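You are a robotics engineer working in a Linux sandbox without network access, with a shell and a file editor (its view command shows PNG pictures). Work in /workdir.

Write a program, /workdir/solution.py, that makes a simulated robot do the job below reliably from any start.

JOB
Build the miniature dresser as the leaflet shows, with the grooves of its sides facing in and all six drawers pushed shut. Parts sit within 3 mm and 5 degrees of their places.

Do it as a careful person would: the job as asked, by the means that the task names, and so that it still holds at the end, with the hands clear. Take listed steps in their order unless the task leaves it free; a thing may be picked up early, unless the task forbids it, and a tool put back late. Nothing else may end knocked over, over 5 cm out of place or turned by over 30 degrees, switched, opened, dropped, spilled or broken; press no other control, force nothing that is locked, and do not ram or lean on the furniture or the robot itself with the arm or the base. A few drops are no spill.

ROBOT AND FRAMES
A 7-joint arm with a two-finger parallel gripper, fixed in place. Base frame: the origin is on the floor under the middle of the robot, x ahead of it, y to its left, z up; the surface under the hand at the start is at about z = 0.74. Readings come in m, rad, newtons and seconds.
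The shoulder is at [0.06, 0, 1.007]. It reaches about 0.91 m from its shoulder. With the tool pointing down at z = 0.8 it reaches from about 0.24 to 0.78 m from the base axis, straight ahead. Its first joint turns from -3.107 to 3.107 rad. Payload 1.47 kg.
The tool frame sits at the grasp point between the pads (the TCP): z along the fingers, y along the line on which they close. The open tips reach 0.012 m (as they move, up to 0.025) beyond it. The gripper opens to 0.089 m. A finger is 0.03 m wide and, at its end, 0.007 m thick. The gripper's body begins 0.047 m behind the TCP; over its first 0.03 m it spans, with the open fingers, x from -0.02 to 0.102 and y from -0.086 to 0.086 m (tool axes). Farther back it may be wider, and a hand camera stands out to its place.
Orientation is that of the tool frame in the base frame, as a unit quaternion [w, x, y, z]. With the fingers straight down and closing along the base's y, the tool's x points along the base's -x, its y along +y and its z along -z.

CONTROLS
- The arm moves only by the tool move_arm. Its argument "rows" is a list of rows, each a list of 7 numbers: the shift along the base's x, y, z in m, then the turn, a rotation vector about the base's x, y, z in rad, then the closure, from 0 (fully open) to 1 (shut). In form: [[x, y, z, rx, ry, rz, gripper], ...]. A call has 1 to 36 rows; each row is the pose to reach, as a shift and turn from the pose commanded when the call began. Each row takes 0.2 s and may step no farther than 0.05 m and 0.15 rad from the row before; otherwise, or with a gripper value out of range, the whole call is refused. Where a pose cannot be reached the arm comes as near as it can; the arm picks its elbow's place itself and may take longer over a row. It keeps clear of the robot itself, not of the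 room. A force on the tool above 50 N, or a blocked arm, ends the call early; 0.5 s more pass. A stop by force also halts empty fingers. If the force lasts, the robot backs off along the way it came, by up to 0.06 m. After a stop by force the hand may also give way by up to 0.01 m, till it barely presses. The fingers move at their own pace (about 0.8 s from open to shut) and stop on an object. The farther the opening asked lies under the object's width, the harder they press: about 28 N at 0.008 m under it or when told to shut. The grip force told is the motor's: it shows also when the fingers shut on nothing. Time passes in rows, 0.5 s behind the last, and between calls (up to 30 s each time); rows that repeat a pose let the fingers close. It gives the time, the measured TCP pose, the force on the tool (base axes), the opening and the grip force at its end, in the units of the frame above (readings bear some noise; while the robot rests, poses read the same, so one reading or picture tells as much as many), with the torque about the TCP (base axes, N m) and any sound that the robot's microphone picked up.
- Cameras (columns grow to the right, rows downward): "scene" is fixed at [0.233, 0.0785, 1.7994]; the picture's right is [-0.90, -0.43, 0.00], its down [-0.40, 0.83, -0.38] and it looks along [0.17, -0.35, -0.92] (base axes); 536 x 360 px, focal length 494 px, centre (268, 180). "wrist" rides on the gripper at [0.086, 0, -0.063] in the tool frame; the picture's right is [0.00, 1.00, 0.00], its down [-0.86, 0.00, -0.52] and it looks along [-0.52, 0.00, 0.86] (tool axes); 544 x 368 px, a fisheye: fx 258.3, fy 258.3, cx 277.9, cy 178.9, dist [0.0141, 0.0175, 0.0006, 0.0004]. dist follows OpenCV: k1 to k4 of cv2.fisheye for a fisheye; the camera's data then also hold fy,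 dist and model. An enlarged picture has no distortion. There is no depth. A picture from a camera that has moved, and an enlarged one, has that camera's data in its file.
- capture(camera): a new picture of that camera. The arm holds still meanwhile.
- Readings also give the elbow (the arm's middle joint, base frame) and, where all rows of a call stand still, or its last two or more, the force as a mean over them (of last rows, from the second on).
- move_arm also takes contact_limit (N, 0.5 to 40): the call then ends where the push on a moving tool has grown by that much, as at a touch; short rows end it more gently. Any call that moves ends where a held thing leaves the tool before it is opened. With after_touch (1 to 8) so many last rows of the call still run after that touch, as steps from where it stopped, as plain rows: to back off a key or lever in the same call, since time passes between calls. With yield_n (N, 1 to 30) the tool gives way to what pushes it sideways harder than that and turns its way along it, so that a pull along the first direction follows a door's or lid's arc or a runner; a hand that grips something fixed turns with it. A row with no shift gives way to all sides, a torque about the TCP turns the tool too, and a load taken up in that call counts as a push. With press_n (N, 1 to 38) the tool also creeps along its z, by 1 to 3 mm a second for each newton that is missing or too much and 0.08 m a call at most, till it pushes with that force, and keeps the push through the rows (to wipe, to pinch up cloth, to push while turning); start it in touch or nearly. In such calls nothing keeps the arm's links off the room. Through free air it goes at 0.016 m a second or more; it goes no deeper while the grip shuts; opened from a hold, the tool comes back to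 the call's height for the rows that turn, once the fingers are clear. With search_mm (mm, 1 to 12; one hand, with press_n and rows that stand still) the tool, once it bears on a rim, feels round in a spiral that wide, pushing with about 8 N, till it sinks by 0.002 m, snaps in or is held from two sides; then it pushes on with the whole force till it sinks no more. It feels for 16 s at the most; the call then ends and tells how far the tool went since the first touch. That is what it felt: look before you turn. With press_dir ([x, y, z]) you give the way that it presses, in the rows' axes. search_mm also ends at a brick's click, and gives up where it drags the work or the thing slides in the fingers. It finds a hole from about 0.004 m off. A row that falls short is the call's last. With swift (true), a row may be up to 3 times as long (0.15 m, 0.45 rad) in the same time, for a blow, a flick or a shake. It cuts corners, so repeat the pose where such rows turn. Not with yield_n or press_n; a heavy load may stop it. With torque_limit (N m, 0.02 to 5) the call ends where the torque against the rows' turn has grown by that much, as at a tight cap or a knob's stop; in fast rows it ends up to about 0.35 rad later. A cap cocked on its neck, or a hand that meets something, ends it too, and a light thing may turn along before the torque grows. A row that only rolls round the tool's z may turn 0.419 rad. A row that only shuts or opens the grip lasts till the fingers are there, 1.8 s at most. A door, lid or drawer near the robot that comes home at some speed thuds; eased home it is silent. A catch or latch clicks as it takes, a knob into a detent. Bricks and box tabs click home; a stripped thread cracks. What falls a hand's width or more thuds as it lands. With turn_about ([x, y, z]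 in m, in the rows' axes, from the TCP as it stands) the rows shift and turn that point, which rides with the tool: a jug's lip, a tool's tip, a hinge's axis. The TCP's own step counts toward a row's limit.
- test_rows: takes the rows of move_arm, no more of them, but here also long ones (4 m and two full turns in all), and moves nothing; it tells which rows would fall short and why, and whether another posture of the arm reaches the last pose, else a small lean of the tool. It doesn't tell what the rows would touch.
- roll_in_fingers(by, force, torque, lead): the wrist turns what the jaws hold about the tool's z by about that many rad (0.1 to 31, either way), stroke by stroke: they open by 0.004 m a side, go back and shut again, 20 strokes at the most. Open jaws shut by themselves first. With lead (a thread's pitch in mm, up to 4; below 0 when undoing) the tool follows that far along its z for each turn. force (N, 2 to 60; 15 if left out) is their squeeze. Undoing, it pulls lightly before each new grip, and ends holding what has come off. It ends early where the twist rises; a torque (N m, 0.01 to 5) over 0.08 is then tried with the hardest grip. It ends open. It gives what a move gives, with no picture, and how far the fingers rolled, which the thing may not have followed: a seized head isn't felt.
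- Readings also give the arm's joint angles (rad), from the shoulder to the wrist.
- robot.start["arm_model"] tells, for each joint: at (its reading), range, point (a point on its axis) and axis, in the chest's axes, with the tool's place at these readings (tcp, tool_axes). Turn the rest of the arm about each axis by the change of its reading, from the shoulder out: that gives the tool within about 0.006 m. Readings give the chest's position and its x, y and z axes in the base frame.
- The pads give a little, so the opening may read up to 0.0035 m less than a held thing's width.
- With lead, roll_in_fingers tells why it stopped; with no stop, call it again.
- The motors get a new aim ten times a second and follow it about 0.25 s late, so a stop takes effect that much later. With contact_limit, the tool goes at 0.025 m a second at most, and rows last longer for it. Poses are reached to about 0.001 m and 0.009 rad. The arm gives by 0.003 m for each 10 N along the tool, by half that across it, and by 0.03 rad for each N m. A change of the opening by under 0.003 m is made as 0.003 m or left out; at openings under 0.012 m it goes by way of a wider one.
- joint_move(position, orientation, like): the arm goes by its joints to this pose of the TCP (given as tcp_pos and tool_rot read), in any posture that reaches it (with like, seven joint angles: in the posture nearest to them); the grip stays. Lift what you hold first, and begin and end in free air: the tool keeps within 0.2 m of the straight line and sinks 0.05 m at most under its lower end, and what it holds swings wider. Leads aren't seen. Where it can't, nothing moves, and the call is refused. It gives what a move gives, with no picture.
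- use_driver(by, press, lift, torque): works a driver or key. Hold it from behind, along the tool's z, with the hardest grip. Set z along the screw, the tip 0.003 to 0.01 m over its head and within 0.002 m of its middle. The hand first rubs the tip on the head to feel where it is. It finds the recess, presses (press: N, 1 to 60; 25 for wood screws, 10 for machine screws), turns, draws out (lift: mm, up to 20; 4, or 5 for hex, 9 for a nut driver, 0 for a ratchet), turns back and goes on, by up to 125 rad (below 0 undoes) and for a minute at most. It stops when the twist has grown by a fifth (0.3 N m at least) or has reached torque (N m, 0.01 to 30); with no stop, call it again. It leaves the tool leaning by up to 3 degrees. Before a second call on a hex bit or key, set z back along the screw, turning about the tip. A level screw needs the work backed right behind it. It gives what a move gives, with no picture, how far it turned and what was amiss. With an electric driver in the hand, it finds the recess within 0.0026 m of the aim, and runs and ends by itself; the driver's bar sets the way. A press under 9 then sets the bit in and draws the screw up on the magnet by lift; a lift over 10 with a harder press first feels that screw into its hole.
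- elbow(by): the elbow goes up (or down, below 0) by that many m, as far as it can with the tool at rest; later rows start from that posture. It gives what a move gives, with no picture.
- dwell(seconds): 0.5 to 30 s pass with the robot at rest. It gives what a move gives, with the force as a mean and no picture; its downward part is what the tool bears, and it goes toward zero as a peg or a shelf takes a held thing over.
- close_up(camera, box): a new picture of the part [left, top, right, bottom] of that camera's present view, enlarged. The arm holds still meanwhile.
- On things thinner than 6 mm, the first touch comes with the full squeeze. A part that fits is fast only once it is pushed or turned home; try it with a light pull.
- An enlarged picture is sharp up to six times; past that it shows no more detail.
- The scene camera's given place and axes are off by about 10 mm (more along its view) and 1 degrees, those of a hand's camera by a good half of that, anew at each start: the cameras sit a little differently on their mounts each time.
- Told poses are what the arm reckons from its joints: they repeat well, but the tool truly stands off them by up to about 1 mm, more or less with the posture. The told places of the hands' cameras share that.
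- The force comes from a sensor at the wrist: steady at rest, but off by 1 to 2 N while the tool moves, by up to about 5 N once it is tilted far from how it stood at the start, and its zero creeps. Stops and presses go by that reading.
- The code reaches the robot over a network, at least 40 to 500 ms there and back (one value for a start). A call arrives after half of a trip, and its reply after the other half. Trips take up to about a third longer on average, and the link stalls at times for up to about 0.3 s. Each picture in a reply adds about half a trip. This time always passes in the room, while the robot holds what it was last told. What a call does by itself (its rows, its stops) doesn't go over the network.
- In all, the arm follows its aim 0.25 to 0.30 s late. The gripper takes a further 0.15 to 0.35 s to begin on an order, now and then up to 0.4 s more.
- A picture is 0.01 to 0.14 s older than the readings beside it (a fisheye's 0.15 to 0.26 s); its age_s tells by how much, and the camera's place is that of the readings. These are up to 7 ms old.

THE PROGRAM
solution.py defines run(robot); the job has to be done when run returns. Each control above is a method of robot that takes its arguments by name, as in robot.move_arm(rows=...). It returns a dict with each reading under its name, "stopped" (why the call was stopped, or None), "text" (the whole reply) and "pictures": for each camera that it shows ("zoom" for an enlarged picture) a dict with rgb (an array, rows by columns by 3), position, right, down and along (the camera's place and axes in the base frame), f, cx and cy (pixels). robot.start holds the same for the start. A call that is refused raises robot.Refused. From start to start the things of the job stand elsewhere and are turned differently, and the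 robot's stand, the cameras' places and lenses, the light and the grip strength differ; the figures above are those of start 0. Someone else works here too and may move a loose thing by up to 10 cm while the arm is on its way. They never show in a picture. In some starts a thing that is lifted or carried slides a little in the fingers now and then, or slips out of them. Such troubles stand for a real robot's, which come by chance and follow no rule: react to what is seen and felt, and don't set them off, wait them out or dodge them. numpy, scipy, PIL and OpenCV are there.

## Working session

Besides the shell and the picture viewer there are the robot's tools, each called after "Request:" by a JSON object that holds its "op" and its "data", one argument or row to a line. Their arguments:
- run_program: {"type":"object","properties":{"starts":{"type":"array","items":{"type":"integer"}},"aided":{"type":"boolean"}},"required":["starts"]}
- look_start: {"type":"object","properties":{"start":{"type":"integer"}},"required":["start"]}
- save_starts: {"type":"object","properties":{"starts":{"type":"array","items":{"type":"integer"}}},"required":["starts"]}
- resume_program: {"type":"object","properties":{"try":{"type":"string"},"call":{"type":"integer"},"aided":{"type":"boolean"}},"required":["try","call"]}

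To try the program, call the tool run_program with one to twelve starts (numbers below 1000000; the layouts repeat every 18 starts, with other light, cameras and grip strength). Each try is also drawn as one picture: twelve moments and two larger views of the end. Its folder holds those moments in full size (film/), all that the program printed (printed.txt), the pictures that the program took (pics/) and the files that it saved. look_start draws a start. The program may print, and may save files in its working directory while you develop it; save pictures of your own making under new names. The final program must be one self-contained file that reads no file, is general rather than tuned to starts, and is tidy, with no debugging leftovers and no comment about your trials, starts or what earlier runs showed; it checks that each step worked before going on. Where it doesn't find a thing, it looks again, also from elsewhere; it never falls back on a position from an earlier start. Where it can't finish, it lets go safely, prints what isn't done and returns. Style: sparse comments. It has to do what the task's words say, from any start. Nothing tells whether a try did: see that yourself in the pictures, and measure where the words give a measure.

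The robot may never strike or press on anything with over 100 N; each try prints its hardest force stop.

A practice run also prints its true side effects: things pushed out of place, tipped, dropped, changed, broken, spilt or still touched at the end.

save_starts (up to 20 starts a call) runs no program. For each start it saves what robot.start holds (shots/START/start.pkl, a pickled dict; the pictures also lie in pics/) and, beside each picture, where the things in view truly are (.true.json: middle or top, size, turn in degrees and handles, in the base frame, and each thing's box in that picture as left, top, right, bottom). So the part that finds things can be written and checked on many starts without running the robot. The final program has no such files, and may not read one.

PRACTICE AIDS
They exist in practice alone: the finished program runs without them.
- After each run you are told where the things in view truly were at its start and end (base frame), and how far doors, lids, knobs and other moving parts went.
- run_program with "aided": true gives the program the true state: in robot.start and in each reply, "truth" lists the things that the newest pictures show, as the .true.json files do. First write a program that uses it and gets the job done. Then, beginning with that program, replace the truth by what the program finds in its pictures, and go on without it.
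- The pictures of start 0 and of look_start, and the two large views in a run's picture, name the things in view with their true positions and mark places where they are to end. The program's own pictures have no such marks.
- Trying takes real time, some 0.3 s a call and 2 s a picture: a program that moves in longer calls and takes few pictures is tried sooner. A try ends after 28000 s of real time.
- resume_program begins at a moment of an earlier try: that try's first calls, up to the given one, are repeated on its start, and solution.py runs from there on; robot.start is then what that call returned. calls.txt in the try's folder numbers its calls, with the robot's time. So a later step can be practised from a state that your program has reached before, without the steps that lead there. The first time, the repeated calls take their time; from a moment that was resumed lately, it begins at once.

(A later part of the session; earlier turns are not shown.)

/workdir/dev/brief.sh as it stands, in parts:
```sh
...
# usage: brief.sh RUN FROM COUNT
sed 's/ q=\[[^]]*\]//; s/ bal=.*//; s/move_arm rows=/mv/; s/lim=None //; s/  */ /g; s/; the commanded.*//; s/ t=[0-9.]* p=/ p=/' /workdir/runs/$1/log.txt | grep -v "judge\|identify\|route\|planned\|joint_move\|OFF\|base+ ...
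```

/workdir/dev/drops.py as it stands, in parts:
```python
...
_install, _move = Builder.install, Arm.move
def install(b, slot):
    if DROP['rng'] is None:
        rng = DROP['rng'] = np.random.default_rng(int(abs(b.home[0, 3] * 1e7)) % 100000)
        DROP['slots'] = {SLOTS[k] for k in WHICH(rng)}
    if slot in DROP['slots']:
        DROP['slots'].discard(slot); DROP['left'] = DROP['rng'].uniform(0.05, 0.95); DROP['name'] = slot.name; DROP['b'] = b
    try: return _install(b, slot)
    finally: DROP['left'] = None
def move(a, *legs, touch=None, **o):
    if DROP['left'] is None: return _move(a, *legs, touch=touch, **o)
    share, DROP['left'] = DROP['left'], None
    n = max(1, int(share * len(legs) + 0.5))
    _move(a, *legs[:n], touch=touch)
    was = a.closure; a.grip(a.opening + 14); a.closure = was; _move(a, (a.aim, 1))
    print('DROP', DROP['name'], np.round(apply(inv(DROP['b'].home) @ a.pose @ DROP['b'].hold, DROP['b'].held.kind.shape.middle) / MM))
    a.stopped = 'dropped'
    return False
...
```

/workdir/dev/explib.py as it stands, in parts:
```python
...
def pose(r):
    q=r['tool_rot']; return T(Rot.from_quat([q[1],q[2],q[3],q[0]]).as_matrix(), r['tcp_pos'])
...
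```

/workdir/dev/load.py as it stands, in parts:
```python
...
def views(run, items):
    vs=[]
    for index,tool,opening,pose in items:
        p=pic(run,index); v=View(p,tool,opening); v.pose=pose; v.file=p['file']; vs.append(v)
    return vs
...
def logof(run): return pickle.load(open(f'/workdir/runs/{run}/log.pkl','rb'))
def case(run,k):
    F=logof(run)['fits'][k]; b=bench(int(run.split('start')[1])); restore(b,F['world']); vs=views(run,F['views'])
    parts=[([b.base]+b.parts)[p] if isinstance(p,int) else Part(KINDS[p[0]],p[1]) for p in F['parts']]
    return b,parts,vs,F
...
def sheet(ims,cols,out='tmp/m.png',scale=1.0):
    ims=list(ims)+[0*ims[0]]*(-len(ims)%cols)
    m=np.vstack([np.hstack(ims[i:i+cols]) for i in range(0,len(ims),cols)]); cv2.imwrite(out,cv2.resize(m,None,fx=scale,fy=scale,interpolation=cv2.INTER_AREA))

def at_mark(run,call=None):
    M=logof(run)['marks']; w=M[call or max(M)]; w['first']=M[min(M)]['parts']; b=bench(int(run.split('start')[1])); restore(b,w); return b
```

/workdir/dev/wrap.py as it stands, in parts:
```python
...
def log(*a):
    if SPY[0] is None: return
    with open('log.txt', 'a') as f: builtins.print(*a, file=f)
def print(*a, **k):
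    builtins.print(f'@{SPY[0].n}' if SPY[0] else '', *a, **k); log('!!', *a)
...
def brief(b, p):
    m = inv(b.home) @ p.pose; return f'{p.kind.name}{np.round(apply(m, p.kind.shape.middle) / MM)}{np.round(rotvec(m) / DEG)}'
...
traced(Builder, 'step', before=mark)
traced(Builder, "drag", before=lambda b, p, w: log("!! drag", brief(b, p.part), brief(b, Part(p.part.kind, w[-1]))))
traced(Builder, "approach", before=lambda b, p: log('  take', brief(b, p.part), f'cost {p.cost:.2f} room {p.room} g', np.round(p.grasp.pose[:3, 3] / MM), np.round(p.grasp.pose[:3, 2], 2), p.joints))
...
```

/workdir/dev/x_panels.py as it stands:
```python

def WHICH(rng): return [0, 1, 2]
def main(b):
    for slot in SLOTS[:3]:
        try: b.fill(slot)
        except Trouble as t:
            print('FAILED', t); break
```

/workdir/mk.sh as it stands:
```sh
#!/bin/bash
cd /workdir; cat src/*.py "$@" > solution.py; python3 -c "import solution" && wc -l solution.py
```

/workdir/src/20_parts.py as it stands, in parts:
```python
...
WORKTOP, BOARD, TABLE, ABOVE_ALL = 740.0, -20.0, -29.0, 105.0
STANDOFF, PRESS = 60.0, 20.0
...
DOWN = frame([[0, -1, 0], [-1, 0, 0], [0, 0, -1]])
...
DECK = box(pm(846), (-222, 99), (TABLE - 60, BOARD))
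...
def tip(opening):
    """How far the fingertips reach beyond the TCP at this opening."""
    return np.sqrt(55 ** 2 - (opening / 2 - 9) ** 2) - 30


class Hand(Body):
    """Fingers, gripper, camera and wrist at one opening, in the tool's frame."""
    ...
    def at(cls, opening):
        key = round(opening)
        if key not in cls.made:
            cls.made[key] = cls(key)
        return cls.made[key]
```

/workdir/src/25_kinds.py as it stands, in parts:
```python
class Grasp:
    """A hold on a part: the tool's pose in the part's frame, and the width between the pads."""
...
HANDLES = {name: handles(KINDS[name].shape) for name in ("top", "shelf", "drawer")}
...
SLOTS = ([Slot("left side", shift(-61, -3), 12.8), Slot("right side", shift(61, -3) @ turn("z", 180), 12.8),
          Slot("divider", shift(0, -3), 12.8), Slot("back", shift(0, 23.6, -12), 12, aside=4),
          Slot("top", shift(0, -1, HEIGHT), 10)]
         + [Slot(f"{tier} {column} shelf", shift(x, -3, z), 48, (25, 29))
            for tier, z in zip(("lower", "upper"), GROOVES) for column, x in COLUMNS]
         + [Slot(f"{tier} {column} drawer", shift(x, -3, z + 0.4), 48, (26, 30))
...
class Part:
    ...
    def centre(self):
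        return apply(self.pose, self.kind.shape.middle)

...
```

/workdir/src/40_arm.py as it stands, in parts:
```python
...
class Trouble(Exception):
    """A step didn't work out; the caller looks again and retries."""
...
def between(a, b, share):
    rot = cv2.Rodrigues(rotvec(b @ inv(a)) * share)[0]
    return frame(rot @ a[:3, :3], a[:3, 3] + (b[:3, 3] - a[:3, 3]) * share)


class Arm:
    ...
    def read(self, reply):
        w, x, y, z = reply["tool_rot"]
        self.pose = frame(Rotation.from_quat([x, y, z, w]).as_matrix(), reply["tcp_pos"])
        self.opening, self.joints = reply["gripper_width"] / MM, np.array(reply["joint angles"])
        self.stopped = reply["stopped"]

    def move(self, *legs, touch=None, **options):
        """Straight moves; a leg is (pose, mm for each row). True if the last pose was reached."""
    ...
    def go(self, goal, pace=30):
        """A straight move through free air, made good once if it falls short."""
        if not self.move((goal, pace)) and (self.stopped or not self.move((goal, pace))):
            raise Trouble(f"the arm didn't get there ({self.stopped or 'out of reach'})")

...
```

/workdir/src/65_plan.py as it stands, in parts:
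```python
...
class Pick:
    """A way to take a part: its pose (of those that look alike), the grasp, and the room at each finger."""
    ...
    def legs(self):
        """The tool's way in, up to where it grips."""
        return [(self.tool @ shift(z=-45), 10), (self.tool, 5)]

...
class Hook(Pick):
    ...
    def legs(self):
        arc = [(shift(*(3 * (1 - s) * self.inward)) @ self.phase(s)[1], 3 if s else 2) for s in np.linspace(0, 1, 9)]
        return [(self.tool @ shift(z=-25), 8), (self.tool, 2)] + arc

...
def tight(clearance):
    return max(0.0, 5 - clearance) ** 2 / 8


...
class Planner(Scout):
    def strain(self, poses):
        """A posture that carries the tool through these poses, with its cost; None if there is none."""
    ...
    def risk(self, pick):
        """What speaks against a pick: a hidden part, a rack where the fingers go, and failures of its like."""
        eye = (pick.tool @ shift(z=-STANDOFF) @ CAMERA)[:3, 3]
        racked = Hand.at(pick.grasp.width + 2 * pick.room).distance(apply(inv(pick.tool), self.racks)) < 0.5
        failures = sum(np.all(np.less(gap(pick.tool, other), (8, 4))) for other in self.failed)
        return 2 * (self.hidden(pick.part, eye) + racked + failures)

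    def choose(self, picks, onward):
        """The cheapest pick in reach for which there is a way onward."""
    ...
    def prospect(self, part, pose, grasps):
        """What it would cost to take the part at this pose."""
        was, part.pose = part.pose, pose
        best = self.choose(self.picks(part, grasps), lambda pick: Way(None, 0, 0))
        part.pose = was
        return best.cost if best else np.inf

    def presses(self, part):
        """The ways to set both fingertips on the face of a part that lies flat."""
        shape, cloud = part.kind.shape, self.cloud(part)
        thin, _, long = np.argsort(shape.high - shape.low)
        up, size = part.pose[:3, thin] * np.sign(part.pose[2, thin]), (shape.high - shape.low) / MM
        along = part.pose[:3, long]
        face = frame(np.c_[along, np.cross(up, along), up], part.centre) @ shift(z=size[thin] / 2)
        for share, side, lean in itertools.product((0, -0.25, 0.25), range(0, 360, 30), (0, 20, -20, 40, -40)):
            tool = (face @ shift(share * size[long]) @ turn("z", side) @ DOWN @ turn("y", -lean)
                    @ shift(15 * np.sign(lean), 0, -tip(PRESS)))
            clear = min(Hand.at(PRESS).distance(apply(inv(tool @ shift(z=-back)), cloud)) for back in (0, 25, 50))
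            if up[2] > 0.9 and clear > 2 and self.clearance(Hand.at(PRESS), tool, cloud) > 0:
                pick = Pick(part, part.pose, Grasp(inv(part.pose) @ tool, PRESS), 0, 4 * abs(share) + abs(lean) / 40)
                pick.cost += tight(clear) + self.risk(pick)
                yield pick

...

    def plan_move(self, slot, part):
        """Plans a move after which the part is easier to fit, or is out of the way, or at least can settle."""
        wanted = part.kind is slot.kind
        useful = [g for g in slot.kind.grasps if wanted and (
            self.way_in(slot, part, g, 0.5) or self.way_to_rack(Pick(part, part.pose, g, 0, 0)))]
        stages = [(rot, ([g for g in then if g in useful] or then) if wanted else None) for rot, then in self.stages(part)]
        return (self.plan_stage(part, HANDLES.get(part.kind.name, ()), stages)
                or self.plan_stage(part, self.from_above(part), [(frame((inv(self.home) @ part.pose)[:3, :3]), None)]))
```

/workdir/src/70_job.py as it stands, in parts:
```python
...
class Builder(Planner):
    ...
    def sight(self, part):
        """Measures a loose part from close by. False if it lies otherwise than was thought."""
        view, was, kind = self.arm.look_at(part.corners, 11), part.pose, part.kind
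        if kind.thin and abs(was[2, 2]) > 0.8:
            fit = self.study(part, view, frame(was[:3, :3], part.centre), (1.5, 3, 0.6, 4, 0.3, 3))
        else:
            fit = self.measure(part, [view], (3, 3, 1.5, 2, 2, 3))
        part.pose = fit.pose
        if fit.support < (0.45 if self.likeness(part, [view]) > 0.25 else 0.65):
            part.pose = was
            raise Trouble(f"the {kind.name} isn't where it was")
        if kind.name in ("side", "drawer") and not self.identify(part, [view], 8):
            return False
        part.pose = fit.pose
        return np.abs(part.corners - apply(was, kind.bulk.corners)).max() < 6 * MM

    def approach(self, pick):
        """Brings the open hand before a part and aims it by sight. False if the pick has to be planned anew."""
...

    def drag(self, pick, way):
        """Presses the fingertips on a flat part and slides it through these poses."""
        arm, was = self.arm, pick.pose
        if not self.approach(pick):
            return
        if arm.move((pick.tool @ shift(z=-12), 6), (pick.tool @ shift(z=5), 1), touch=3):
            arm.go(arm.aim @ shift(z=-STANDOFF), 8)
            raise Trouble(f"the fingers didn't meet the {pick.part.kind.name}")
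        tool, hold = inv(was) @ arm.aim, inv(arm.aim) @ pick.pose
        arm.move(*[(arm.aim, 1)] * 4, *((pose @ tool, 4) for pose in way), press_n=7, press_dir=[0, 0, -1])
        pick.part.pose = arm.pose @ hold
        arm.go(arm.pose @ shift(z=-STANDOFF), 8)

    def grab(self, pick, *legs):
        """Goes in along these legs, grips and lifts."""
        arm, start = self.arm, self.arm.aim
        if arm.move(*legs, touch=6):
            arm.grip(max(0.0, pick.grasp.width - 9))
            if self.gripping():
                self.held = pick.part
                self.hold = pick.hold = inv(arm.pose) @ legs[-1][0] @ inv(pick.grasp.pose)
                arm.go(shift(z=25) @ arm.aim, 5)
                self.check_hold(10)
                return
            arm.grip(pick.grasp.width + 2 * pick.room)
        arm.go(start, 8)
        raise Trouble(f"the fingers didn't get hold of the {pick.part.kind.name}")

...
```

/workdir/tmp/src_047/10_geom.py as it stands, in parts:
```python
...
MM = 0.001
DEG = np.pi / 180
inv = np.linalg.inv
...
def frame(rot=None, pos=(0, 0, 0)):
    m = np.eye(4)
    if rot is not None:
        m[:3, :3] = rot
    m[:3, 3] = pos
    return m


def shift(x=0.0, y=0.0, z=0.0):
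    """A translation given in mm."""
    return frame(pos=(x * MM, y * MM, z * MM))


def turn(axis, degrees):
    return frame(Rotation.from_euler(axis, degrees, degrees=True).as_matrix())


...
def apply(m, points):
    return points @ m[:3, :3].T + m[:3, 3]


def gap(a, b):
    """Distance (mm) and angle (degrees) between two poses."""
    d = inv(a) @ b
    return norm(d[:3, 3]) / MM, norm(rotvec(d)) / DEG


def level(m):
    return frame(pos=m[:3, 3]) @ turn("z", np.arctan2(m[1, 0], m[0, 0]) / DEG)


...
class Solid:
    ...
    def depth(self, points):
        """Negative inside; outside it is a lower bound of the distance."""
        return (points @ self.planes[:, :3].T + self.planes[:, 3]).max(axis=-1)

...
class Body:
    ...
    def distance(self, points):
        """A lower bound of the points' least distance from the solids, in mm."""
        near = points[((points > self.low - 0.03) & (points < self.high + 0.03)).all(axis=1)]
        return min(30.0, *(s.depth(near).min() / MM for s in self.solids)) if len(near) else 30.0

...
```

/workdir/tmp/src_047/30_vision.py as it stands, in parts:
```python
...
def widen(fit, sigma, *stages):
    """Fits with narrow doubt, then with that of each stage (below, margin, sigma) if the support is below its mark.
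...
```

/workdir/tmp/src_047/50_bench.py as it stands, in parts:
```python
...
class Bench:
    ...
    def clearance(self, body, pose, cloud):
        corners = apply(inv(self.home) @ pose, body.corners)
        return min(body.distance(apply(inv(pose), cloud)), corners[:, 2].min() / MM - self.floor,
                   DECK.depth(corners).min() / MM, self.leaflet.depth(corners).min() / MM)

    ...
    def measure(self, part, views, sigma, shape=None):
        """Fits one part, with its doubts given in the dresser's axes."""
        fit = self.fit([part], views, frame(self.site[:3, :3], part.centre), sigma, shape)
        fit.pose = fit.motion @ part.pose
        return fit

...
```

View /workdir/tmp/m.png

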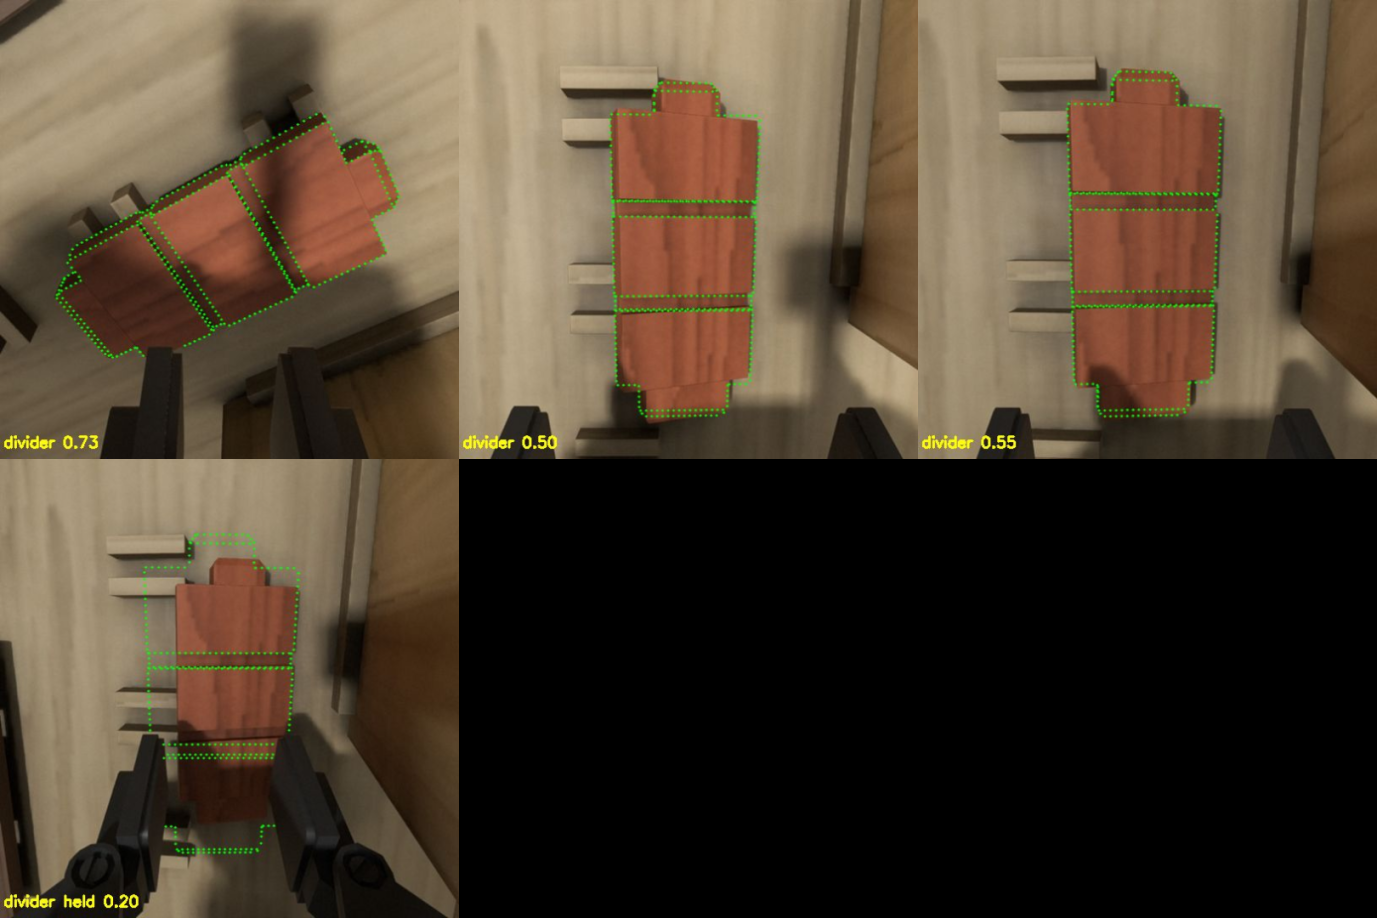

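```bash
cd /workdir; cat > tmp/e.py <<'EOF'
import re
from tmp.sub import sub
s=open('src/65_plan.py').read()
a=s.index('    def presses(self, part):'); b=s.index('    def plan_move(self, slot, part):')
s=s[:a]+'''    def presses(self, part, face):
        """The ways to set both fingertips on this face of a part, whose x runs along the part."""
        cloud, hand = self.cloud(part), Hand.at(PRESS)
        for share, side, lean in itertools.product((0, -0.4, 0.4), range(0, 360, 30), (0, 20, -20, 40, -40)):
            tool = (face @ shift(share * part.kind.shape.radius / MM) @ turn("z", side) @ DOWN @ turn("y", -lean)
                    @ shift(15 * np.sign(lean), 0, -tip(PRESS)))
            clear = min(hand.distance(apply(inv(tool @ shift(z=-back)), cloud)) for back in (0, 25, 50))
            if clear > 2 and self.clearance(hand, tool, cloud) > 0:
                pick = Pick(part, part.pose, Grasp(inv(part.pose) @ tool, PRESS), 0, 2 * abs(share) + abs(lean) / 40)
                pick.cost += tight(clear) + self.risk(pick)
                yield pick

    def plan_drag(self, part, grasps):
        """A press on a flat part that is hemmed in, and a way to slide it to where one of these grasps takes it."""
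        bulk, cloud, size = part.kind.bulk, self.cloud(part), (part.kind.shape.high - part.kind.shape.low) / MM
        along, up = part.pose[:3, np.argmax(size)], part.pose[:3, np.argmin(size)]
        up = up * np.sign(up[2])
        middle = frame(np.c_[along, np.cross(up, along), up], part.centre)
        presses = list(self.presses(part, middle @ shift(z=size.min() / 2))) if up[2] > 0.85 else []
        sink = (part.centre[2] - self.board) / MM - size.min() / 2
        flat, within = shift(z=-sink) @ level(middle), inv(middle) @ part.pose
        # It can slide off what it lies on, but not on to anything else.
        solid = np.vstack([cloud, self.racks])
        reach = np.repeat([MM, 20 * MM * (sink > 3)], [len(cloud), len(self.racks)])
        ahead = solid[bulk.solids[0].depth(apply(inv(flat @ within), solid)) > reach]
        moves = itertools.product(range(16, 125, 7), range(0, 360, 30), (0, 25, -25, 50, -50, 80, -80))
        for length, heading, yaw in sorted(moves, key=lambda m: m[0] + abs(m[2])) if presses else ():
            way = [flat @ turn("z", heading) @ shift(s * length) @ turn("z", s * yaw - heading) @ within
                   for s in np.linspace(0, 1, 7)[1:]]
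            x, y, _ = apply(inv(self.home) @ way[-1], bulk.middle)
            if (DECK.depth(np.array([x, y, (BOARD - 30) * MM])) < -25 * MM
                    and bulk.distance(apply(inv(way[-1]), solid)) > 3
                    and all(bulk.distance(apply(inv(pose), ahead)) > 0 for pose in way)
                    and self.prospect(part, way[-1], grasps) < 4):
                motions = [pose @ inv(flat @ within) for pose in way]
                clear = [copy.copy(pick) for pick in presses if all(
                    Hand.at(PRESS).distance(apply(inv(shift(z=-sink) @ m @ pick.tool), cloud)) > 2 for m in motions)]
                if pick := self.choose(clear, lambda p: self.strain([p.tool, motions[-1] @ p.tool])):
                    return pick, motions, way[-1]
        return None

'''+s[b:]
open('src/65_plan.py','w').write(s)
s=open('src/70_job.py').read()
a=s.index('    def drag(self, pick, way):'); b=s.index('    def grab(self, pick, *legs):')
s=s[:a]+'''    def drag(self, pick, motions, goal):
        """Presses the fingertips on a flat part and slides it by these motions to the goal."""
        arm = self.arm
        if not self.approach(pick):
            return
        if missed := arm.move((pick.tool @ shift(z=-12), 6), (pick.tool @ shift(z=5), 1), touch=3):
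            self.failed.append(pick.tool)
        else:
            arm.move(*[(arm.aim, 1)] * 4, *((m @ arm.aim, 3) for m in motions), press_n=7, press_dir=[0, 0, -1])
            pick.part.pose = goal
        arm.go(arm.pose @ shift(z=-STANDOFF), 8)
        if missed:
            raise Trouble(f"the fingers didn't meet the {pick.part.kind.name}")

'''+s[b:]
s=s.replace('''        if missed := arm.move((pick.tool @ shift(z=-12), 6), (pick.tool @ shift(z=5), 1), touch=3):
            self.failed.append(pick.tool)
        else:
''','''        missed = arm.move((pick.tool @ shift(z=-12), 6), (pick.tool @ shift(z=5), 1), touch=3)
        if not missed:
''')
open('src/70_job.py','w').write(s)
sub('src/70_job.py','''            fit = self.measure(part, [view], (3, 3, 1.5, 2, 2, 3))
''','''            fit = widen(lambda sigma: self.measure(part, [view], sigma),
                        (3, 3, 1.5, 2, 2, 3), (0.62, 0.08, (5, 5, 5, 9, 9, 5)))
''')
sub('dev/wrap.py','lambda b, p, w: log("!! drag", brief(b, p.part), brief(b, Part(p.part.kind, w[-1])))','lambda b, p, w, g: log("!! drag", brief(b, p.part), brief(b, Part(p.part.kind, g)))')
EOF
python3 -m tmp.e; ./mk.sh dev/wrap.py; cat > tmp/t.py <<'EOF'
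from dev.load import *
for run in ('048_start0','048_start1','048_start3','049_start0'):
    b=at_mark(run)
    slot=next(s for s in SLOTS if s not in b.done); 
    part=[p for p in b.loose if p.kind is slot.kind][0]
    t=time.time(); r=b.plan_drag(part,HANDLES[part.kind.name]); print(brief(b,part),'  drag', r and (brief(b,Part(part.kind,r[2])), r[0].cost, np.round((inv(b.home)@r[0].tool)[:3,2],2), b.prospect(part,r[2],HANDLES[part.kind.name])), time.time()-t)
for k in (2,9):
    b,parts,vs,F=case('049_start0',k)
    for sg in ((3,3,1.5,2,2,3),(5,5,5,9,9,5)):
        f=b.measure(parts[0],vs,sg); print(k,f.support,f.d[:3]/MM,f.d[3:]/DEG)
EOF
python3 -m tmp.t
```

```text
2253 solution.py
 divider[-244.  -40.   -4.][ -0. -90.   1.]   drag ('divider[-351.  -40.  -15.][  0. -90.   0.]', np.float64(0.4015388723120288), array([ 0.01, -0.01, -1.  ]), np.float64(3.1856010234741845)) 10.27293610572815
 side[-158.  -70.   -5.][ 30. -91.   6.]   drag ('side[-86. -80. -16.][ 18. -89.  18.]', np.float64(0.3733482390621596), array([ 0.  ,  0.26, -0.96]), np.float64(3.2595622617604705)) 3.6888904571533203
 side[-139.   14.  -16.][ -8. -90.  -8.]   drag ('side[-134.   44.  -16.][ -8. -90.  -8.]', np.float64(0.24539829760382173), array([ 0.  , -0.01, -1.  ]), np.float64(2.3733842614467893)) 4.519431114196777
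 divider[-225.  -18.   -9.][-12. -90.  11.]   drag ('divider[-346.  -17.  -15.][ -0. -90.  -0.]', np.float64(1.6832924560111464), array([ 0.18,  0.05, -0.98]), np.float64(3.182855717432661)) 10.825321197509766
 2 0.49779897089335473 [ 2.39  0.17 -4.02] [-1.7   0.13 -0.12]
 2 0.6456877365836028 [ 2.25  0.46 -3.65] [-19.49   0.67   0.02]
 9 0.5501167466064325 [ 0.02  0.38 -1.  ] [-2.51 -0.21  0.18]
 9 0.7181525026544241 [-0.1   0.68  0.16] [-12.56  -0.44   0.21]
```

```bash
cd /workdir; cat > tmp/e.py <<'EOF'
from tmp.sub import sub
sub('dev/drops.py','''    n = max(1, int(share * len(legs) + 0.5))
    _move(a, *legs[:n], touch=touch)
''','''    ps = [a.aim] + [l[0] for l in legs]; d = np.cumsum([0] + [gap(p, q)[0] + 1e-3 for p, q in zip(ps, ps[1:])])
    u = np.interp(share * d[-1], d, np.arange(len(d))); n = int(u)
    _move(a, *legs[:n], (between(ps[n], ps[n + 1], u - n), legs[n][1]), touch=touch)
''')
sub('dev/drops.py','uniform(0.05, 0.95)','uniform(0.0, 1.0)')
EOF
python3 -m tmp.e; ./mk.sh dev/wrap.py dev/drops.py dev/x_panels.py
```

```text
2284 solution.py
```

Request:
{"op": "run_program", "data": {
  "starts": [6,7,8,9,10,11],
  "aided": true
}}

```text
start 6: the program ran to its end; ended at 1246 s after 706 calls; force stops 0; side effects: none; picture: runs/052_start6/film.png
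truly, at the start (base frame, m): dresser side middle [0.258, 0.541, 0.805], turned -45.0 degrees; dresser divider middle [0.212, 0.587, 0.805], turned -45.0 degrees; dresser side middle [0.166, 0.633, 0.805], turned 135.0 degrees; dresser back middle [0.235, 0.687, 0.8], turned -45.0 degrees; dresser top middle [0.168, 0.486, 0.762], turned -45.0 degrees; gallery rail middle [0.067, 0.612, 0.763], turned -45.0 degrees; drawer shelf middle [0.385, 0.265, 0.76], turned -45.0 degrees; drawer shelf middle [0.442, 0.209, 0.76], turned -45.0 degrees; drawer shelf middle [0.499, 0.152, 0.76], turned -45.0 degrees; drawer shelf middle [0.555, 0.095, 0.76], turned -45.0 degrees; miniature drawer middle [0.285, 0.32, 0.762], turned -104.0 degrees; miniature drawer middle [0.535, 0.409, 0.762], turned -166.0 degrees; miniature drawer middle [0.728, 0.236, 0.762], turned -51.0 degrees; miniature drawer middle [0.443, 0.303, 0.762], turned 55.0 degrees; miniature drawer middle [0.556, 0.285, 0.762], turned -88.0 degrees; miniature drawer middle [0.581, 0.195, 0.762], turned 134.0 degrees
truly, at the end (base frame, m): dresser side middle [0.357, 0.513, 0.813], turned -45.0 degrees; dresser divider middle [0.212, 0.587, 0.805], turned -45.0 degrees; dresser side middle [0.201, 0.66, 0.798], turned 130.0 degrees; dresser back middle [0.24, 0.693, 0.8], turned -45.0 degrees; dresser top middle [0.168, 0.486, 0.762], turned -45.0 degrees; gallery rail middle [0.067, 0.612, 0.763], turned -45.0 degrees; drawer shelf middle [0.385, 0.265, 0.76], turned -45.0 degrees; drawer shelf middle [0.442, 0.209, 0.76], turned -45.0 degrees; drawer shelf middle [0.499, 0.152, 0.76], turned -45.0 degrees; drawer shelf middle [0.555, 0.095, 0.76], turned -45.0 degrees; miniature drawer middle [0.285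, 0.32, 0.762], turned -104.0 degrees; miniature drawer middle [0.535, 0.409, 0.762], turned -166.0 degrees; miniature drawer middle [0.728, 0.236, 0.762], turned -51.0 degrees; miniature drawer middle [0.443, 0.303, 0.762], turned 55.0 degrees; miniature drawer middle [0.556, 0.285, 0.762], turned -88.0 degrees; miniature drawer middle [0.581, 0.195, 0.762], turned 134.0 degrees
@106 DROP left side [-280.  -54.  102.]
@106 left side: the arm was stopped on its way (dropped)
@163 DROP right side [-281.  -54.  141.]
@163 right side: the arm was stopped on its way (dropped)
@259 right side: it isn't seen in its place
@349 right side: it isn't seen in its place
@438 right side: it isn't seen in its place
@528 right side: it isn't seen in its place
@616 right side: it isn't seen in its place
@705 right side: it isn't seen in its place
@705 FAILED the right side couldn't be fitted
@705 drift [1.06 0.56] -0.1
@706 Not done: right side, divider, back, top, lower left shelf, lower right shelf, upper left shelf, upper right shelf, bottom left drawer, bottom right drawer, middle left drawer, middle right drawer, upper left drawer, upper right drawer, rail.
@706 t 1246.0

start 7: the program ran to its end; ended at 443 s after 260 calls; force stops 0; side effects: none; picture: runs/052_start7/film.png
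truly, at the start (base frame, m): dresser side middle [0.415, 0.2, 0.805], turned -90.0 degrees; dresser divider middle [0.415, 0.265, 0.805], turned -90.0 degrees; dresser side middle [0.415, 0.33, 0.805], turned 90.0 degrees; dresser back middle [0.502, 0.32, 0.8], turned -90.0 degrees; dresser top middle [0.312, 0.225, 0.762], turned -90.0 degrees; gallery rail middle [0.33, 0.385, 0.763], turned -90.0 degrees; drawer shelf middle [0.31, -0.085, 0.76], turned -90.0 degrees; drawer shelf middle [0.31, -0.165, 0.76], turned -90.0 degrees; drawer shelf middle [0.31, -0.245, 0.76], turned -90.0 degrees; drawer shelf middle [0.31, -0.325, 0.76], turned -90.0 degrees; miniature drawer middle [0.492, -0.092, 0.762], turned 48.0 degrees; miniature drawer middle [0.52, -0.276, 0.762], turned 178.0 degrees; miniature drawer middle [0.445, -0.383, 0.759], turned 32.0 degrees; miniature drawer middle [0.294, 0.076, 0.762], turned 62.0 degrees; miniature drawer middle [0.402, -0.14, 0.762], turned -100.0 degrees; miniature drawer middle [0.386, -0.247, 0.762], turned 27.0 degrees
truly, at the end (base frame, m): dresser side middle [0.465, 0.11, 0.813], turned -90.0 degrees; dresser divider middle [0.465, 0.049, 0.813], turned -90.0 degrees; dresser side middle [0.465, -0.012, 0.813], turned 90.0 degrees; dresser back middle [0.5, 0.32, 0.8], turned -90.0 degrees; dresser top middle [0.312, 0.225, 0.762], turned -90.0 degrees; gallery rail middle [0.33, 0.385, 0.763], turned -90.0 degrees; drawer shelf middle [0.31, -0.085, 0.76], turned -90.0 degrees; drawer shelf middle [0.31, -0.245, 0.76], turned -90.0 degrees; drawer shelf middle [0.31, -0.325, 0.76], turned -90.0 degrees; miniature drawer middle [0.492, -0.092, 0.762], turned 48.0 degrees; miniature drawer middle [0.52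, -0.276, 0.762], turned 178.0 degrees; miniature drawer middle [0.445, -0.383, 0.759], turned 32.0 degrees; miniature drawer middle [0.294, 0.076, 0.762], turned 62.0 degrees; miniature drawer middle [0.402, -0.14, 0.762], turned -100.0 degrees; miniature drawer middle [0.386, -0.247, 0.762], turned 27.0 degrees; dresser plinth middle [0.468, 0.049, 0.759], turned -90.0 degrees
@103 DROP left side [-104.  -24.   71.]
@103 left side: the arm didn't get there (dropped)
@154 DROP right side [ 23.   6. 179.]
@154 right side: the arm was stopped on its way (dropped)
@213 DROP divider [-215.  -53.  163.]
@213 divider: the arm was stopped on its way (dropped)
@259 drift [0.73 0.14] 0.1
@260 Not done: back, top, lower left shelf, lower right shelf, upper left shelf, upper right shelf, bottom left drawer, bottom right drawer, middle left drawer, middle right drawer, upper left drawer, upper right drawer, rail.
@260 t 443.0

start 8: the program ran to its end; ended at 618 s after 305 calls; force stops 0; side effects: none; picture: runs/052_start8/film.png
truly, at the start (base frame, m): dresser side middle [0.293, 0.576, 0.805], turned -45.0 degrees; dresser divider middle [0.247, 0.622, 0.805], turned -45.0 degrees; dresser side middle [0.202, 0.668, 0.805], turned 135.0 degrees; dresser back middle [0.27, 0.723, 0.8], turned -45.0 degrees; dresser top middle [0.203, 0.521, 0.762], turned -45.0 degrees; gallery rail middle [0.103, 0.647, 0.763], turned -45.0 degrees; drawer shelf middle [0.421, 0.301, 0.76], turned -45.0 degrees; drawer shelf middle [0.477, 0.244, 0.76], turned -45.0 degrees; drawer shelf middle [0.534, 0.187, 0.76], turned -45.0 degrees; drawer shelf middle [0.59, 0.131, 0.76], turned -45.0 degrees; miniature drawer middle [0.391, 0.646, 0.762], turned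 139.0 degrees; miniature drawer middle [0.663, 0.374, 0.762], turned -39.0 degrees; miniature drawer middle [0.776, 0.251, 0.762], turned 43.0 degrees; miniature drawer middle [0.476, 0.374, 0.762], turned 154.0 degrees; miniature drawer middle [0.599, 0.291, 0.762], turned 51.0 degrees; miniature drawer middle [0.662, 0.221, 0.762], turned -9.0 degrees
truly, at the end (base frame, m): dresser side middle [0.333, 0.606, 0.753], turned 53.0 degrees; dresser divider middle [0.248, 0.622, 0.805], turned -45.0 degrees; dresser side middle [0.392, 0.549, 0.813], turned -45.0 degrees; dresser back middle [0.27, 0.722, 0.8], turned -45.0 degrees; dresser top middle [0.203, 0.521, 0.762], turned -45.0 degrees; gallery rail middle [0.103, 0.647, 0.763], turned -45.0 degrees; drawer shelf middle [0.421, 0.301, 0.76], turned -45.0 degrees; drawer shelf middle [0.477, 0.244, 0.76], turned -45.0 degrees; drawer shelf middle [0.534, 0.187, 0.76], turned -45.0 degrees; drawer shelf middle [0.59, 0.131, 0.76], turned -45.0 degrees; miniature drawer middle [0.391, 0.646, 0.762], turned 139.0 degrees; miniature drawer middle [0.663, 0.374, 0.762], turned -39.0 degrees; miniature drawer middle [0.776, 0.251, 0.762], turned 43.0 degrees; miniature drawer middle [0.476, 0.374, 0.762], turned 154.0 degrees; miniature drawer middle [0.599, 0.291, 0.762], turned 51.0 degrees; miniature drawer middle [0.662, 0.221, 0.762], turned -9.0 degrees
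@100 DROP left side [-73. -10.  70.]
@100 left side: the arm didn't get there (dropped)
@182 right side: the fingers didn't get hold of the side
@203 right side: the fingers didn't get hold of the side
@223 right side: the fingers didn't get hold of the side
@243 right side: the fingers didn't get hold of the side
@263 right side: the fingers didn't get hold of the side
@283 right side: the fingers didn't get hold of the side
@304 right side: the fingers didn't get hold of the side
@304 FAILED the right side couldn't be fitted
@304 drift [0.38 0.26] -0.2
@305 Not done: right side, divider, back, top, lower left shelf, lower right shelf, upper left shelf, upper right shelf, bottom left drawer, bottom right drawer, middle left drawer, middle right drawer, upper left drawer, upper right drawer, rail.
@305 t 618.2

start 9: the program ran to its end; ended at 508 s after 260 calls; force stops 0; side effects: none; picture: runs/052_start9/film.png
truly, at the start (base frame, m): dresser side middle [0.223, 0.576, 0.805], turned -45.0 degrees; dresser divider middle [0.177, 0.622, 0.805], turned -45.0 degrees; dresser side middle [0.131, 0.668, 0.805], turned 135.0 degrees; dresser back middle [0.2, 0.723, 0.8], turned -45.0 degrees; dresser top middle [0.132, 0.521, 0.762], turned -45.0 degrees; gallery rail middle [0.032, 0.647, 0.763], turned -45.0 degrees; drawer shelf middle [0.35, 0.301, 0.76], turned -45.0 degrees; drawer shelf middle [0.407, 0.244, 0.76], turned -45.0 degrees; drawer shelf middle [0.463, 0.187, 0.76], turned -45.0 degrees; drawer shelf middle [0.52, 0.131, 0.76], turned -45.0 degrees; miniature drawer middle [0.452, 0.379, 0.762], turned -38.0 degrees; miniature drawer middle [0.419, 0.144, 0.762], turned -135.0 degrees; miniature drawer middle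 [0.642, 0.387, 0.759], turned 80.0 degrees; miniature drawer middle [0.314, 0.636, 0.762], turned -81.0 degrees; miniature drawer middle [0.5, 0.323, 0.762], turned -124.0 degrees; miniature drawer middle [0.603, 0.19, 0.762], turned 147.0 degrees
truly, at the end (base frame, m): dresser side middle [0.321, 0.549, 0.813], turned -45.0 degrees; dresser divider middle [0.364, 0.506, 0.813], turned -45.0 degrees; dresser side middle [0.407, 0.462, 0.813], turned 135.0 degrees; dresser back middle [0.198, 0.721, 0.8], turned -45.0 degrees; dresser top middle [0.132, 0.521, 0.762], turned -45.0 degrees; gallery rail middle [0.032, 0.647, 0.763], turned -45.0 degrees; drawer shelf middle [0.35, 0.301, 0.76], turned -45.0 degrees; drawer shelf middle [0.407, 0.244, 0.76], turned -45.0 degrees; drawer shelf middle [0.463, 0.187, 0.76], turned -45.0 degrees; drawer shelf middle [0.52, 0.131, 0.76], turned -45.0 degrees; miniature drawer middle [0.452, 0.379, 0.762], turned -38.0 degrees; miniature drawer middle [0.419, 0.144, 0.762], turned -135.0 degrees; miniature drawer middle [0.642, 0.387, 0.759], turned 80.0 degrees; miniature drawer middle [0.314, 0.636, 0.762], turned -81.0 degrees; miniature drawer middle [0.5, 0.323, 0.762], turned -124.0 degrees; miniature drawer middle [0.603, 0.19, 0.762], turned 147.0 degrees
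@96 DROP left side [-91. -19.  70.]
@96 left side: the arm didn't get there (dropped)
@153 DROP right side [-247.  -36.  180.]
@153 right side: the arm was stopped on its way (dropped)
@214 DROP divider [-214.  -53.  152.]
@214 divider: the arm was stopped on its way (dropped)
@259 drift [ 0.08 -0.04] -0.3
@260 Not done: back, top, lower left shelf, lower right shelf, upper left shelf, upper right shelf, bottom left drawer, bottom right drawer, middle left drawer, middle right drawer, upper left drawer, upper right drawer, rail.
@260 t 508.2

start 10: the program ran to its end; ended at 694 s after 382 calls; force stops 0; side effects: none; picture: runs/052_start10/film.png
truly, at the start (base frame, m): dresser side middle [0.223, 0.506, 0.805], turned -45.0 degrees; dresser divider middle [0.177, 0.552, 0.805], turned -45.0 degrees; dresser side middle [0.131, 0.598, 0.805], turned 135.0 degrees; dresser back middle [0.2, 0.652, 0.8], turned -45.0 degrees; dresser top middle [0.132, 0.45, 0.762], turned -45.0 degrees; gallery rail middle [0.032, 0.576, 0.763], turned -45.0 degrees; drawer shelf middle [0.35, 0.23, 0.76], turned -45.0 degrees; drawer shelf middle [0.407, 0.173, 0.76], turned -45.0 degrees; drawer shelf middle [0.463, 0.117, 0.76], turned -45.0 degrees; drawer shelf middle [0.52, 0.06, 0.76], turned -45.0 degrees; miniature drawer middle [0.479, 0.369, 0.762], turned -77.0 degrees; miniature drawer middle [0.549, 0.239, 0.762], turned 73.0 degrees; miniature drawer middle [0.722, 0.232, 0.759], turned 130.0 degrees; miniature drawer middle [0.432, 0.25, 0.762], turned -37.0 degrees; miniature drawer middle [0.247, 0.239, 0.762], turned -65.0 degrees; miniature drawer middle [0.647, 0.174, 0.762], turned -165.0 degrees
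truly, at the end (base frame, m): dresser side middle [0.322, 0.478, 0.813], turned -45.0 degrees; dresser divider middle [0.365, 0.434, 0.813], turned 134.0 degrees; dresser side middle [0.408, 0.391, 0.813], turned 135.0 degrees; dresser back middle [0.198, 0.651, 0.8], turned -45.0 degrees; dresser top middle [0.132, 0.45, 0.762], turned -45.0 degrees; gallery rail middle [0.032, 0.576, 0.763], turned -45.0 degrees; drawer shelf middle [0.35, 0.23, 0.76], turned -45.0 degrees; drawer shelf middle [0.407, 0.173, 0.76], turned -45.0 degrees; drawer shelf middle [0.463, 0.117, 0.76], turned -45.0 degrees; drawer shelf middle [0.52, 0.06, 0.76], turned -45.0 degrees; miniature drawer middle [0.479, 0.369, 0.762], turned -77.0 degrees; miniature drawer middle [0.549, 0.239, 0.762], turned 73.0 degrees; miniature drawer middle [0.722, 0.232, 0.759], turned 130.0 degrees; miniature drawer middle [0.432, 0.25, 0.762], turned -37.0 degrees; miniature drawer middle [0.247, 0.239, 0.762], turned -65.0 degrees; miniature drawer middle [0.647, 0.174, 0.762], turned -165.0 degrees
@113 DROP left side [-95. -22.  68.]
@113 left side: the arm didn't get there (dropped)
@171 DROP right side [ 39.   0. 193.]
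@171 right side: the arm was stopped on its way (dropped)
@264 right side: it isn't seen in its place
@317 DROP divider [-23.  -4. 192.]
@317 divider: the arm was stopped on its way (dropped)
@381 drift [1.23 1.46] -0.4
@382 Not done: back, top, lower left shelf, lower right shelf, upper left shelf, upper right shelf, bottom left drawer, bottom right drawer, middle left drawer, middle right drawer, upper left drawer, upper right drawer, rail.
@382 t 693.8

start 11: the program ran to its end; ended at 668 s after 311 calls; force stops 0; side effects: none; picture: runs/052_start11/film.png
truly, at the start (base frame, m): dresser side middle [0.223, 0.576, 0.805], turned -45.0 degrees; dresser divider middle [0.177, 0.622, 0.805], turned -45.0 degrees; dresser side middle [0.131, 0.668, 0.805], turned 135.0 degrees; dresser back middle [0.2, 0.723, 0.8], turned -45.0 degrees; dresser top middle [0.132, 0.521, 0.762], turned -45.0 degrees; gallery rail middle [0.032, 0.647, 0.763], turned -45.0 degrees; drawer shelf middle [0.35, 0.301, 0.76], turned -45.0 degrees; drawer shelf middle [0.407, 0.244, 0.76], turned -45.0 degrees; drawer shelf middle [0.463, 0.187, 0.76], turned -45.0 degrees; drawer shelf middle [0.52, 0.131, 0.76], turned -45.0 degrees; miniature drawer middle [0.487, 0.431, 0.762], turned 13.0 degrees; miniature drawer middle [0.608, 0.348, 0.762], turned 121.0 degrees; miniature drawer middle [0.729, 0.26, 0.76], turned 6.0 degrees; miniature drawer middle [0.223, 0.356, 0.762], turned -144.0 degrees; miniature drawer middle [0.503, 0.29, 0.762], turned -45.0 degrees; miniature drawer middle [0.653, 0.213, 0.762], turned 143.0 degrees
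truly, at the end (base frame, m): dresser side middle [0.406, 0.463, 0.813], turned 135.0 degrees; dresser divider middle [0.363, 0.506, 0.813], turned 135.0 degrees; dresser side middle [0.32, 0.549, 0.813], turned -45.0 degrees; dresser back middle [0.198, 0.721, 0.8], turned -45.0 degrees; dresser top middle [0.129, 0.52, 0.762], turned -51.0 degrees; gallery rail middle [0.032, 0.647, 0.763], turned -45.0 degrees; drawer shelf middle [0.35, 0.301, 0.76], turned -45.0 degrees; drawer shelf middle [0.407, 0.244, 0.76], turned -45.0 degrees; drawer shelf middle [0.463, 0.187, 0.76], turned -45.0 degrees; drawer shelf middle [0.52, 0.131, 0.76], turned -45.0 degrees; miniature drawer middle [0.487, 0.431, 0.762], turned 13.0 degrees; miniature drawer middle [0.608, 0.348, 0.762], turned 121.0 degrees; miniature drawer middle [0.729, 0.26, 0.76], turned 6.0 degrees; miniature drawer middle [0.223, 0.356, 0.762], turned -144.0 degrees; miniature drawer middle [0.503, 0.29, 0.762], turned -45.0 degrees; miniature drawer middle [0.653, 0.213, 0.762], turned 143.0 degrees
@104 DROP left side [-66.  -6.  71.]
@104 left side: the arm didn't get there (dropped)
@168 DROP right side [-37. -16. 193.]
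@168 right side: the arm was stopped on its way (dropped)
@249 DROP divider [-113.  -18.  193.]
@249 divider: the arm was stopped on its way (dropped)
@310 drift [-1.27 -0.61] 0.1
@311 Not done: back, top, lower left shelf, lower right shelf, upper left shelf, upper right shelf, bottom left drawer, bottom right drawer, middle left drawer, middle right drawer, upper left drawer, upper right drawer, rail.
@311 t 667.3
```

```bash
cd /workdir; n=$(grep -n "right side mark" runs/052_start8/log.txt | head -1 | cut -d: -f1); tail -n +$n runs/052_start8/log.txt | sed 's/ q=\[[^]]*\]//; s/ bal=.*//; s/move_arm rows=/mv/; s/lim=None //; s/  */ /g' | grep -v "judge\|identify\|route\|planned\|base+\|FOUND" | cut -c1-170 | head -50; grep "take" runs/052_start8/log.txt | cut -c1-120; python3 -m tmp.v 052_start8; cp tmp/m.png tmp/m8.png
```

```text
== right side mark 174 t=366
!! make room right side
 take side[-143. -5. -15.][ -3. -90. -3.] cost 3.94 room 3.5 g [21. 0. 17.] [-1. 0. -0.] [ 1.11 0.77 -0. 1.3 -0. 1.07 -1.17]
 [175] mv22 t=373.7 p=[357.4 580.8 929.7] F=[ 0.2 -0.3 -0.1] w=56.2 
 [176] mv4 t=375.6 p=[350.2 586.6 929.7] F=[ 0. -0.1 0. ] w=56.2 
 [177] mv4 t=377.5 p=[349.8 586.3 835.4] F=[ 0.1 -0.3 0. ] w=56.2 
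 [178] mv1 t=378.6 p=[349.8 586.5 835.7] F=[ 0.2 -0.3 0.2] w=56.2 
 fit 36 @180 side: d=[-0.51 0.04 -0.85][0.11 0.26 0.09] sup=0.73
 [181] mv11 lim=6.0 t=384.9 p=[350.7 586.9 787.8] F=[0.1 0. 0.2] w=56.2 STOP stopped in row 11: the force on the tool changed by as much as was asked; the commanded pose 
 [182] mv6 t=387.1 p=[348.9 586.5 834.8] F=[-0.1 -0.3 -0.1] w=56.2 
!! right side: the fingers didn't get hold of the side
 [183] mv10 t=390.1 p=[352. 618.4 961.7] F=[-0.1 -0.1 0. ] w=56.2 
 [184] joint_move rows=0 t=391.7 p=[352.9 619.2 961.5] F=[-0.3 -0.1 0.4] w=56.2 
 [185] mv1 t=393.7 p=[353.7 619. 961.3] F=[ 0.1 -0.4 0. ] w=88.9 
 [188] mv5 t=397.6 p=[457.1 545.8 962.2] F=[ 0. -0.3 0.2] w=88.9 
 [191] mv6 t=401.8 p=[320.3 522.5 960.8] F=[ 0.1 -0.3 -0.1] w=88.9 
 [194] mv7 t=406.7 p=[ 464.3 480. 1041.4] F=[-0.1 -0.1 0.2] w=88.9 
== right side mark 196 t=408
!! make room right side
 take side[-143. -5. -16.][ -3. -90. -2.] cost 5.70 room 3.5 g [21. 0. 17.] [-1. 0. -0.] [ 1.11 0.78 0. 1.29 0. 1.08 -1.18]
 [197] mv9 t=414.0 p=[350.3 588. 849.3] F=[-0.6 -0.1 0. ] w=88.9 
 [198] mv1 t=415.3 p=[350.9 587.1 834.1] F=[ 0.2 -0.3 -0.1] w=88.9 
 [199] mv1 t=417.0 p=[351.1 587.2 834.4] F=[ 0.2 -0.3 0. ] w=55.0 
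 fit 43 @201 side: d=[-0.06 -0.34 -0.54][ 0.41 0.06 -0.01] sup=0.73
 [202] mv12 lim=6.0 t=423.4 p=[350.9 587.3 788. ] F=[-0.3 0.1 0. ] w=55.0 STOP stopped in row 12: the force on the tool changed by as much as was asked; the commanded pos
 [203] mv6 t=425.6 p=[349.6 586.8 834.8] F=[ 0. -0.2 0. ] w=55.0 
!! right side: the fingers didn't get hold of the side
 [204] mv10 t=428.7 p=[372.9 635.8 961.7] F=[ 0. -0.4 0.1] w=55.0 
 [205] mv1 t=430.2 p=[372.8 636. 961.9] F=[ 0.3 -0.3 0.1] w=88.9 
 [208] mv5 t=434.2 p=[440.6 532.3 961.1] F=[ 0. -0.2 0. ] w=88.9 
 [211] mv6 t=438.5 p=[324.3 489.3 960.9] F=[ 0.1 -0.1 -0.1] w=88.9 
 OFF [-0.55 -1.1 -0.42] 0.35301333827837306
 [214] mv7 t=443.5 p=[ 464.1 478.7 1041.8] F=[ 0.3 -0.2 0. ] w=88.9 
 OFF [-0.83 -1.23 0.48] 0.5200342307549014
== right side mark 216 t=445
!! make room right side
 take side[-143. -5. -15.][ -3. -90. -3.] cost 7.63 room 3.5 g [21. 0. 17.] [-1. 0. -0.] [ 1.11 0.78 0. 1.29 0. 1.08 -1.18]
 [217] mv9 t=451.8 p=[350.9 587.8 850.2] F=[ 0. -0.2 0. ] w=88.9 
 [218] mv1 t=453.7 p=[350.1 588.3 835.3] F=[-0.1 -0.2 -0.2] w=88.9 
 [219] mv1 t=455.5 p=[349.5 587.9 835.2] F=[ 0.1 -0.1 -0.1] w=55.0 
 fit 50 @221 side: d=[-0.12 -0.16 -0.99][ 0.46 -0.08 -0.05] sup=0.72
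 [222] mv11 lim=6.0 t=461.7 p=[350.3 587.8 787.8] F=[-0.1 -0.1 0. ] w=55.0 STOP stopped in row 11: the force on the tool changed by as much as was asked; the commanded po
 [223] mv6 t=463.9 p=[349. 587.3 835.5] F=[ 0.2 -0.3 -0.2] w=55.0 
!! right side: the fingers didn't get hold of the side
 [224] mv10 t=466.9 p=[358.2 635.4 962.3] F=[ 0.1 -0.4 0.1] w=55.0 
 [225] mv1 t=468.6 p=[358. 635.6 962. ] F=[ 0.1 -0.2 0.1] w=88.9 
 [228] mv5 t=472.7 p=[440.1 542.6 961.8] F=[ 0.6 -0.4 0.2] w=88.9 
 [231] mv6 t=477.0 p=[314.6 495.9 961.5] F=[ 0.3 -0.3 -0.1] w=88.9 
 [234] mv7 t=482.0 p=[ 465.1 479.7 1042.3] F=[ 0.3 -0.1 0. ] w=88.9 
== right side mark 236 t=483
  take side[-150.  -54.   36.][ 0.  0. -0.] cost 0.21 room 9 g [ 0.  0. 81.] [ 0.  0. -1.] [ 1.19  0.57  0.    1.44  0. 
  take side[-279.  -54.   36.][   0.    0. -180.] cost 0.47 room 9 g [ 0.  0. 81.] [ 0.  0. -1.] [ 1.36  0.86 -0.    0.9
  take side[-143.   -5.  -15.][ -3. -90.  -3.] cost 3.94 room 3.5 g [21.  0. 17.] [-1.  0. -0.] [ 1.11  0.77 -0.    1.3 
  take side[-143.   -5.  -16.][ -3. -90.  -2.] cost 5.70 room 3.5 g [21.  0. 17.] [-1.  0. -0.] [ 1.11  0.78  0.    1.29
  take side[-143.   -5.  -15.][ -3. -90.  -3.] cost 7.63 room 3.5 g [21.  0. 17.] [-1.  0. -0.] [ 1.11  0.78  0.    1.29
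  take side[-143.   -5.  -15.][ -3. -90.  -2.] cost 9.68 room 3.5 g [21.  0. 17.] [-1.  0. -0.] [ 1.11  0.78  0.    1.29
  take side[-143.   -5.  -15.][ -3. -90.  -2.] cost 11.60 room 3.5 g [21.  0. 17.] [-1.  0. -0.] [ 1.11  0.78  0.    1.2
  take side[-143.   -5.  -15.][ -3. -90.  -2.] cost 13.61 room 3.5 g [21.  0. 17.] [-1.  0. -0.] [ 1.11  0.78  0.    1.2
  take side[-143.   -5.  -16.][ -4. -90.  -2.] cost 15.66 room 3.5 g [21.  0. 17.] [-1.  0. -0.] [ 1.11  0.79  0.    1.2
```

```bash
cd /workdir; cat > tmp/v3.py <<'EOF'
import sys
from dev.load import *
run=sys.argv[1]; R=logof(run)['reviews'][int(sys.argv[2])]
vs=views(run,R['views'])[:6]
sheet([cv2.resize((255*(v.rgb[...,::-1]/255)**0.7).astype(np.uint8),(520,520)) for v in vs],3,scale=0.85)
print(len(logof(run)['reviews']))
EOF
grep -n "FOUND\|DROP" runs/052_start6/log.txt | cut -c1-40 | head; python3 -m tmp.v3 052_start6 2
```

```text
166:  FOUND 16 drawer[143.  47.  -7.][  
183:!! DROP left side [-280.  -54.  102.
205:  FOUND 16 drawer[143.  47.  -7.][  
266:!! DROP right side [-281.  -54.  141
277:  FOUND 15 drawer[143.  47.  -7.][  
320:  FOUND 15 drawer[143.  47.  -7.][  
371:  FOUND 15 drawer[143.  47.  -7.][  
410:  FOUND 15 drawer[143.  47.  -7.][  
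444:  FOUND 15 drawer[143.  47.  -7.][  
490:  FOUND 15 drawer[143.  47.  -7.][  
 20
```

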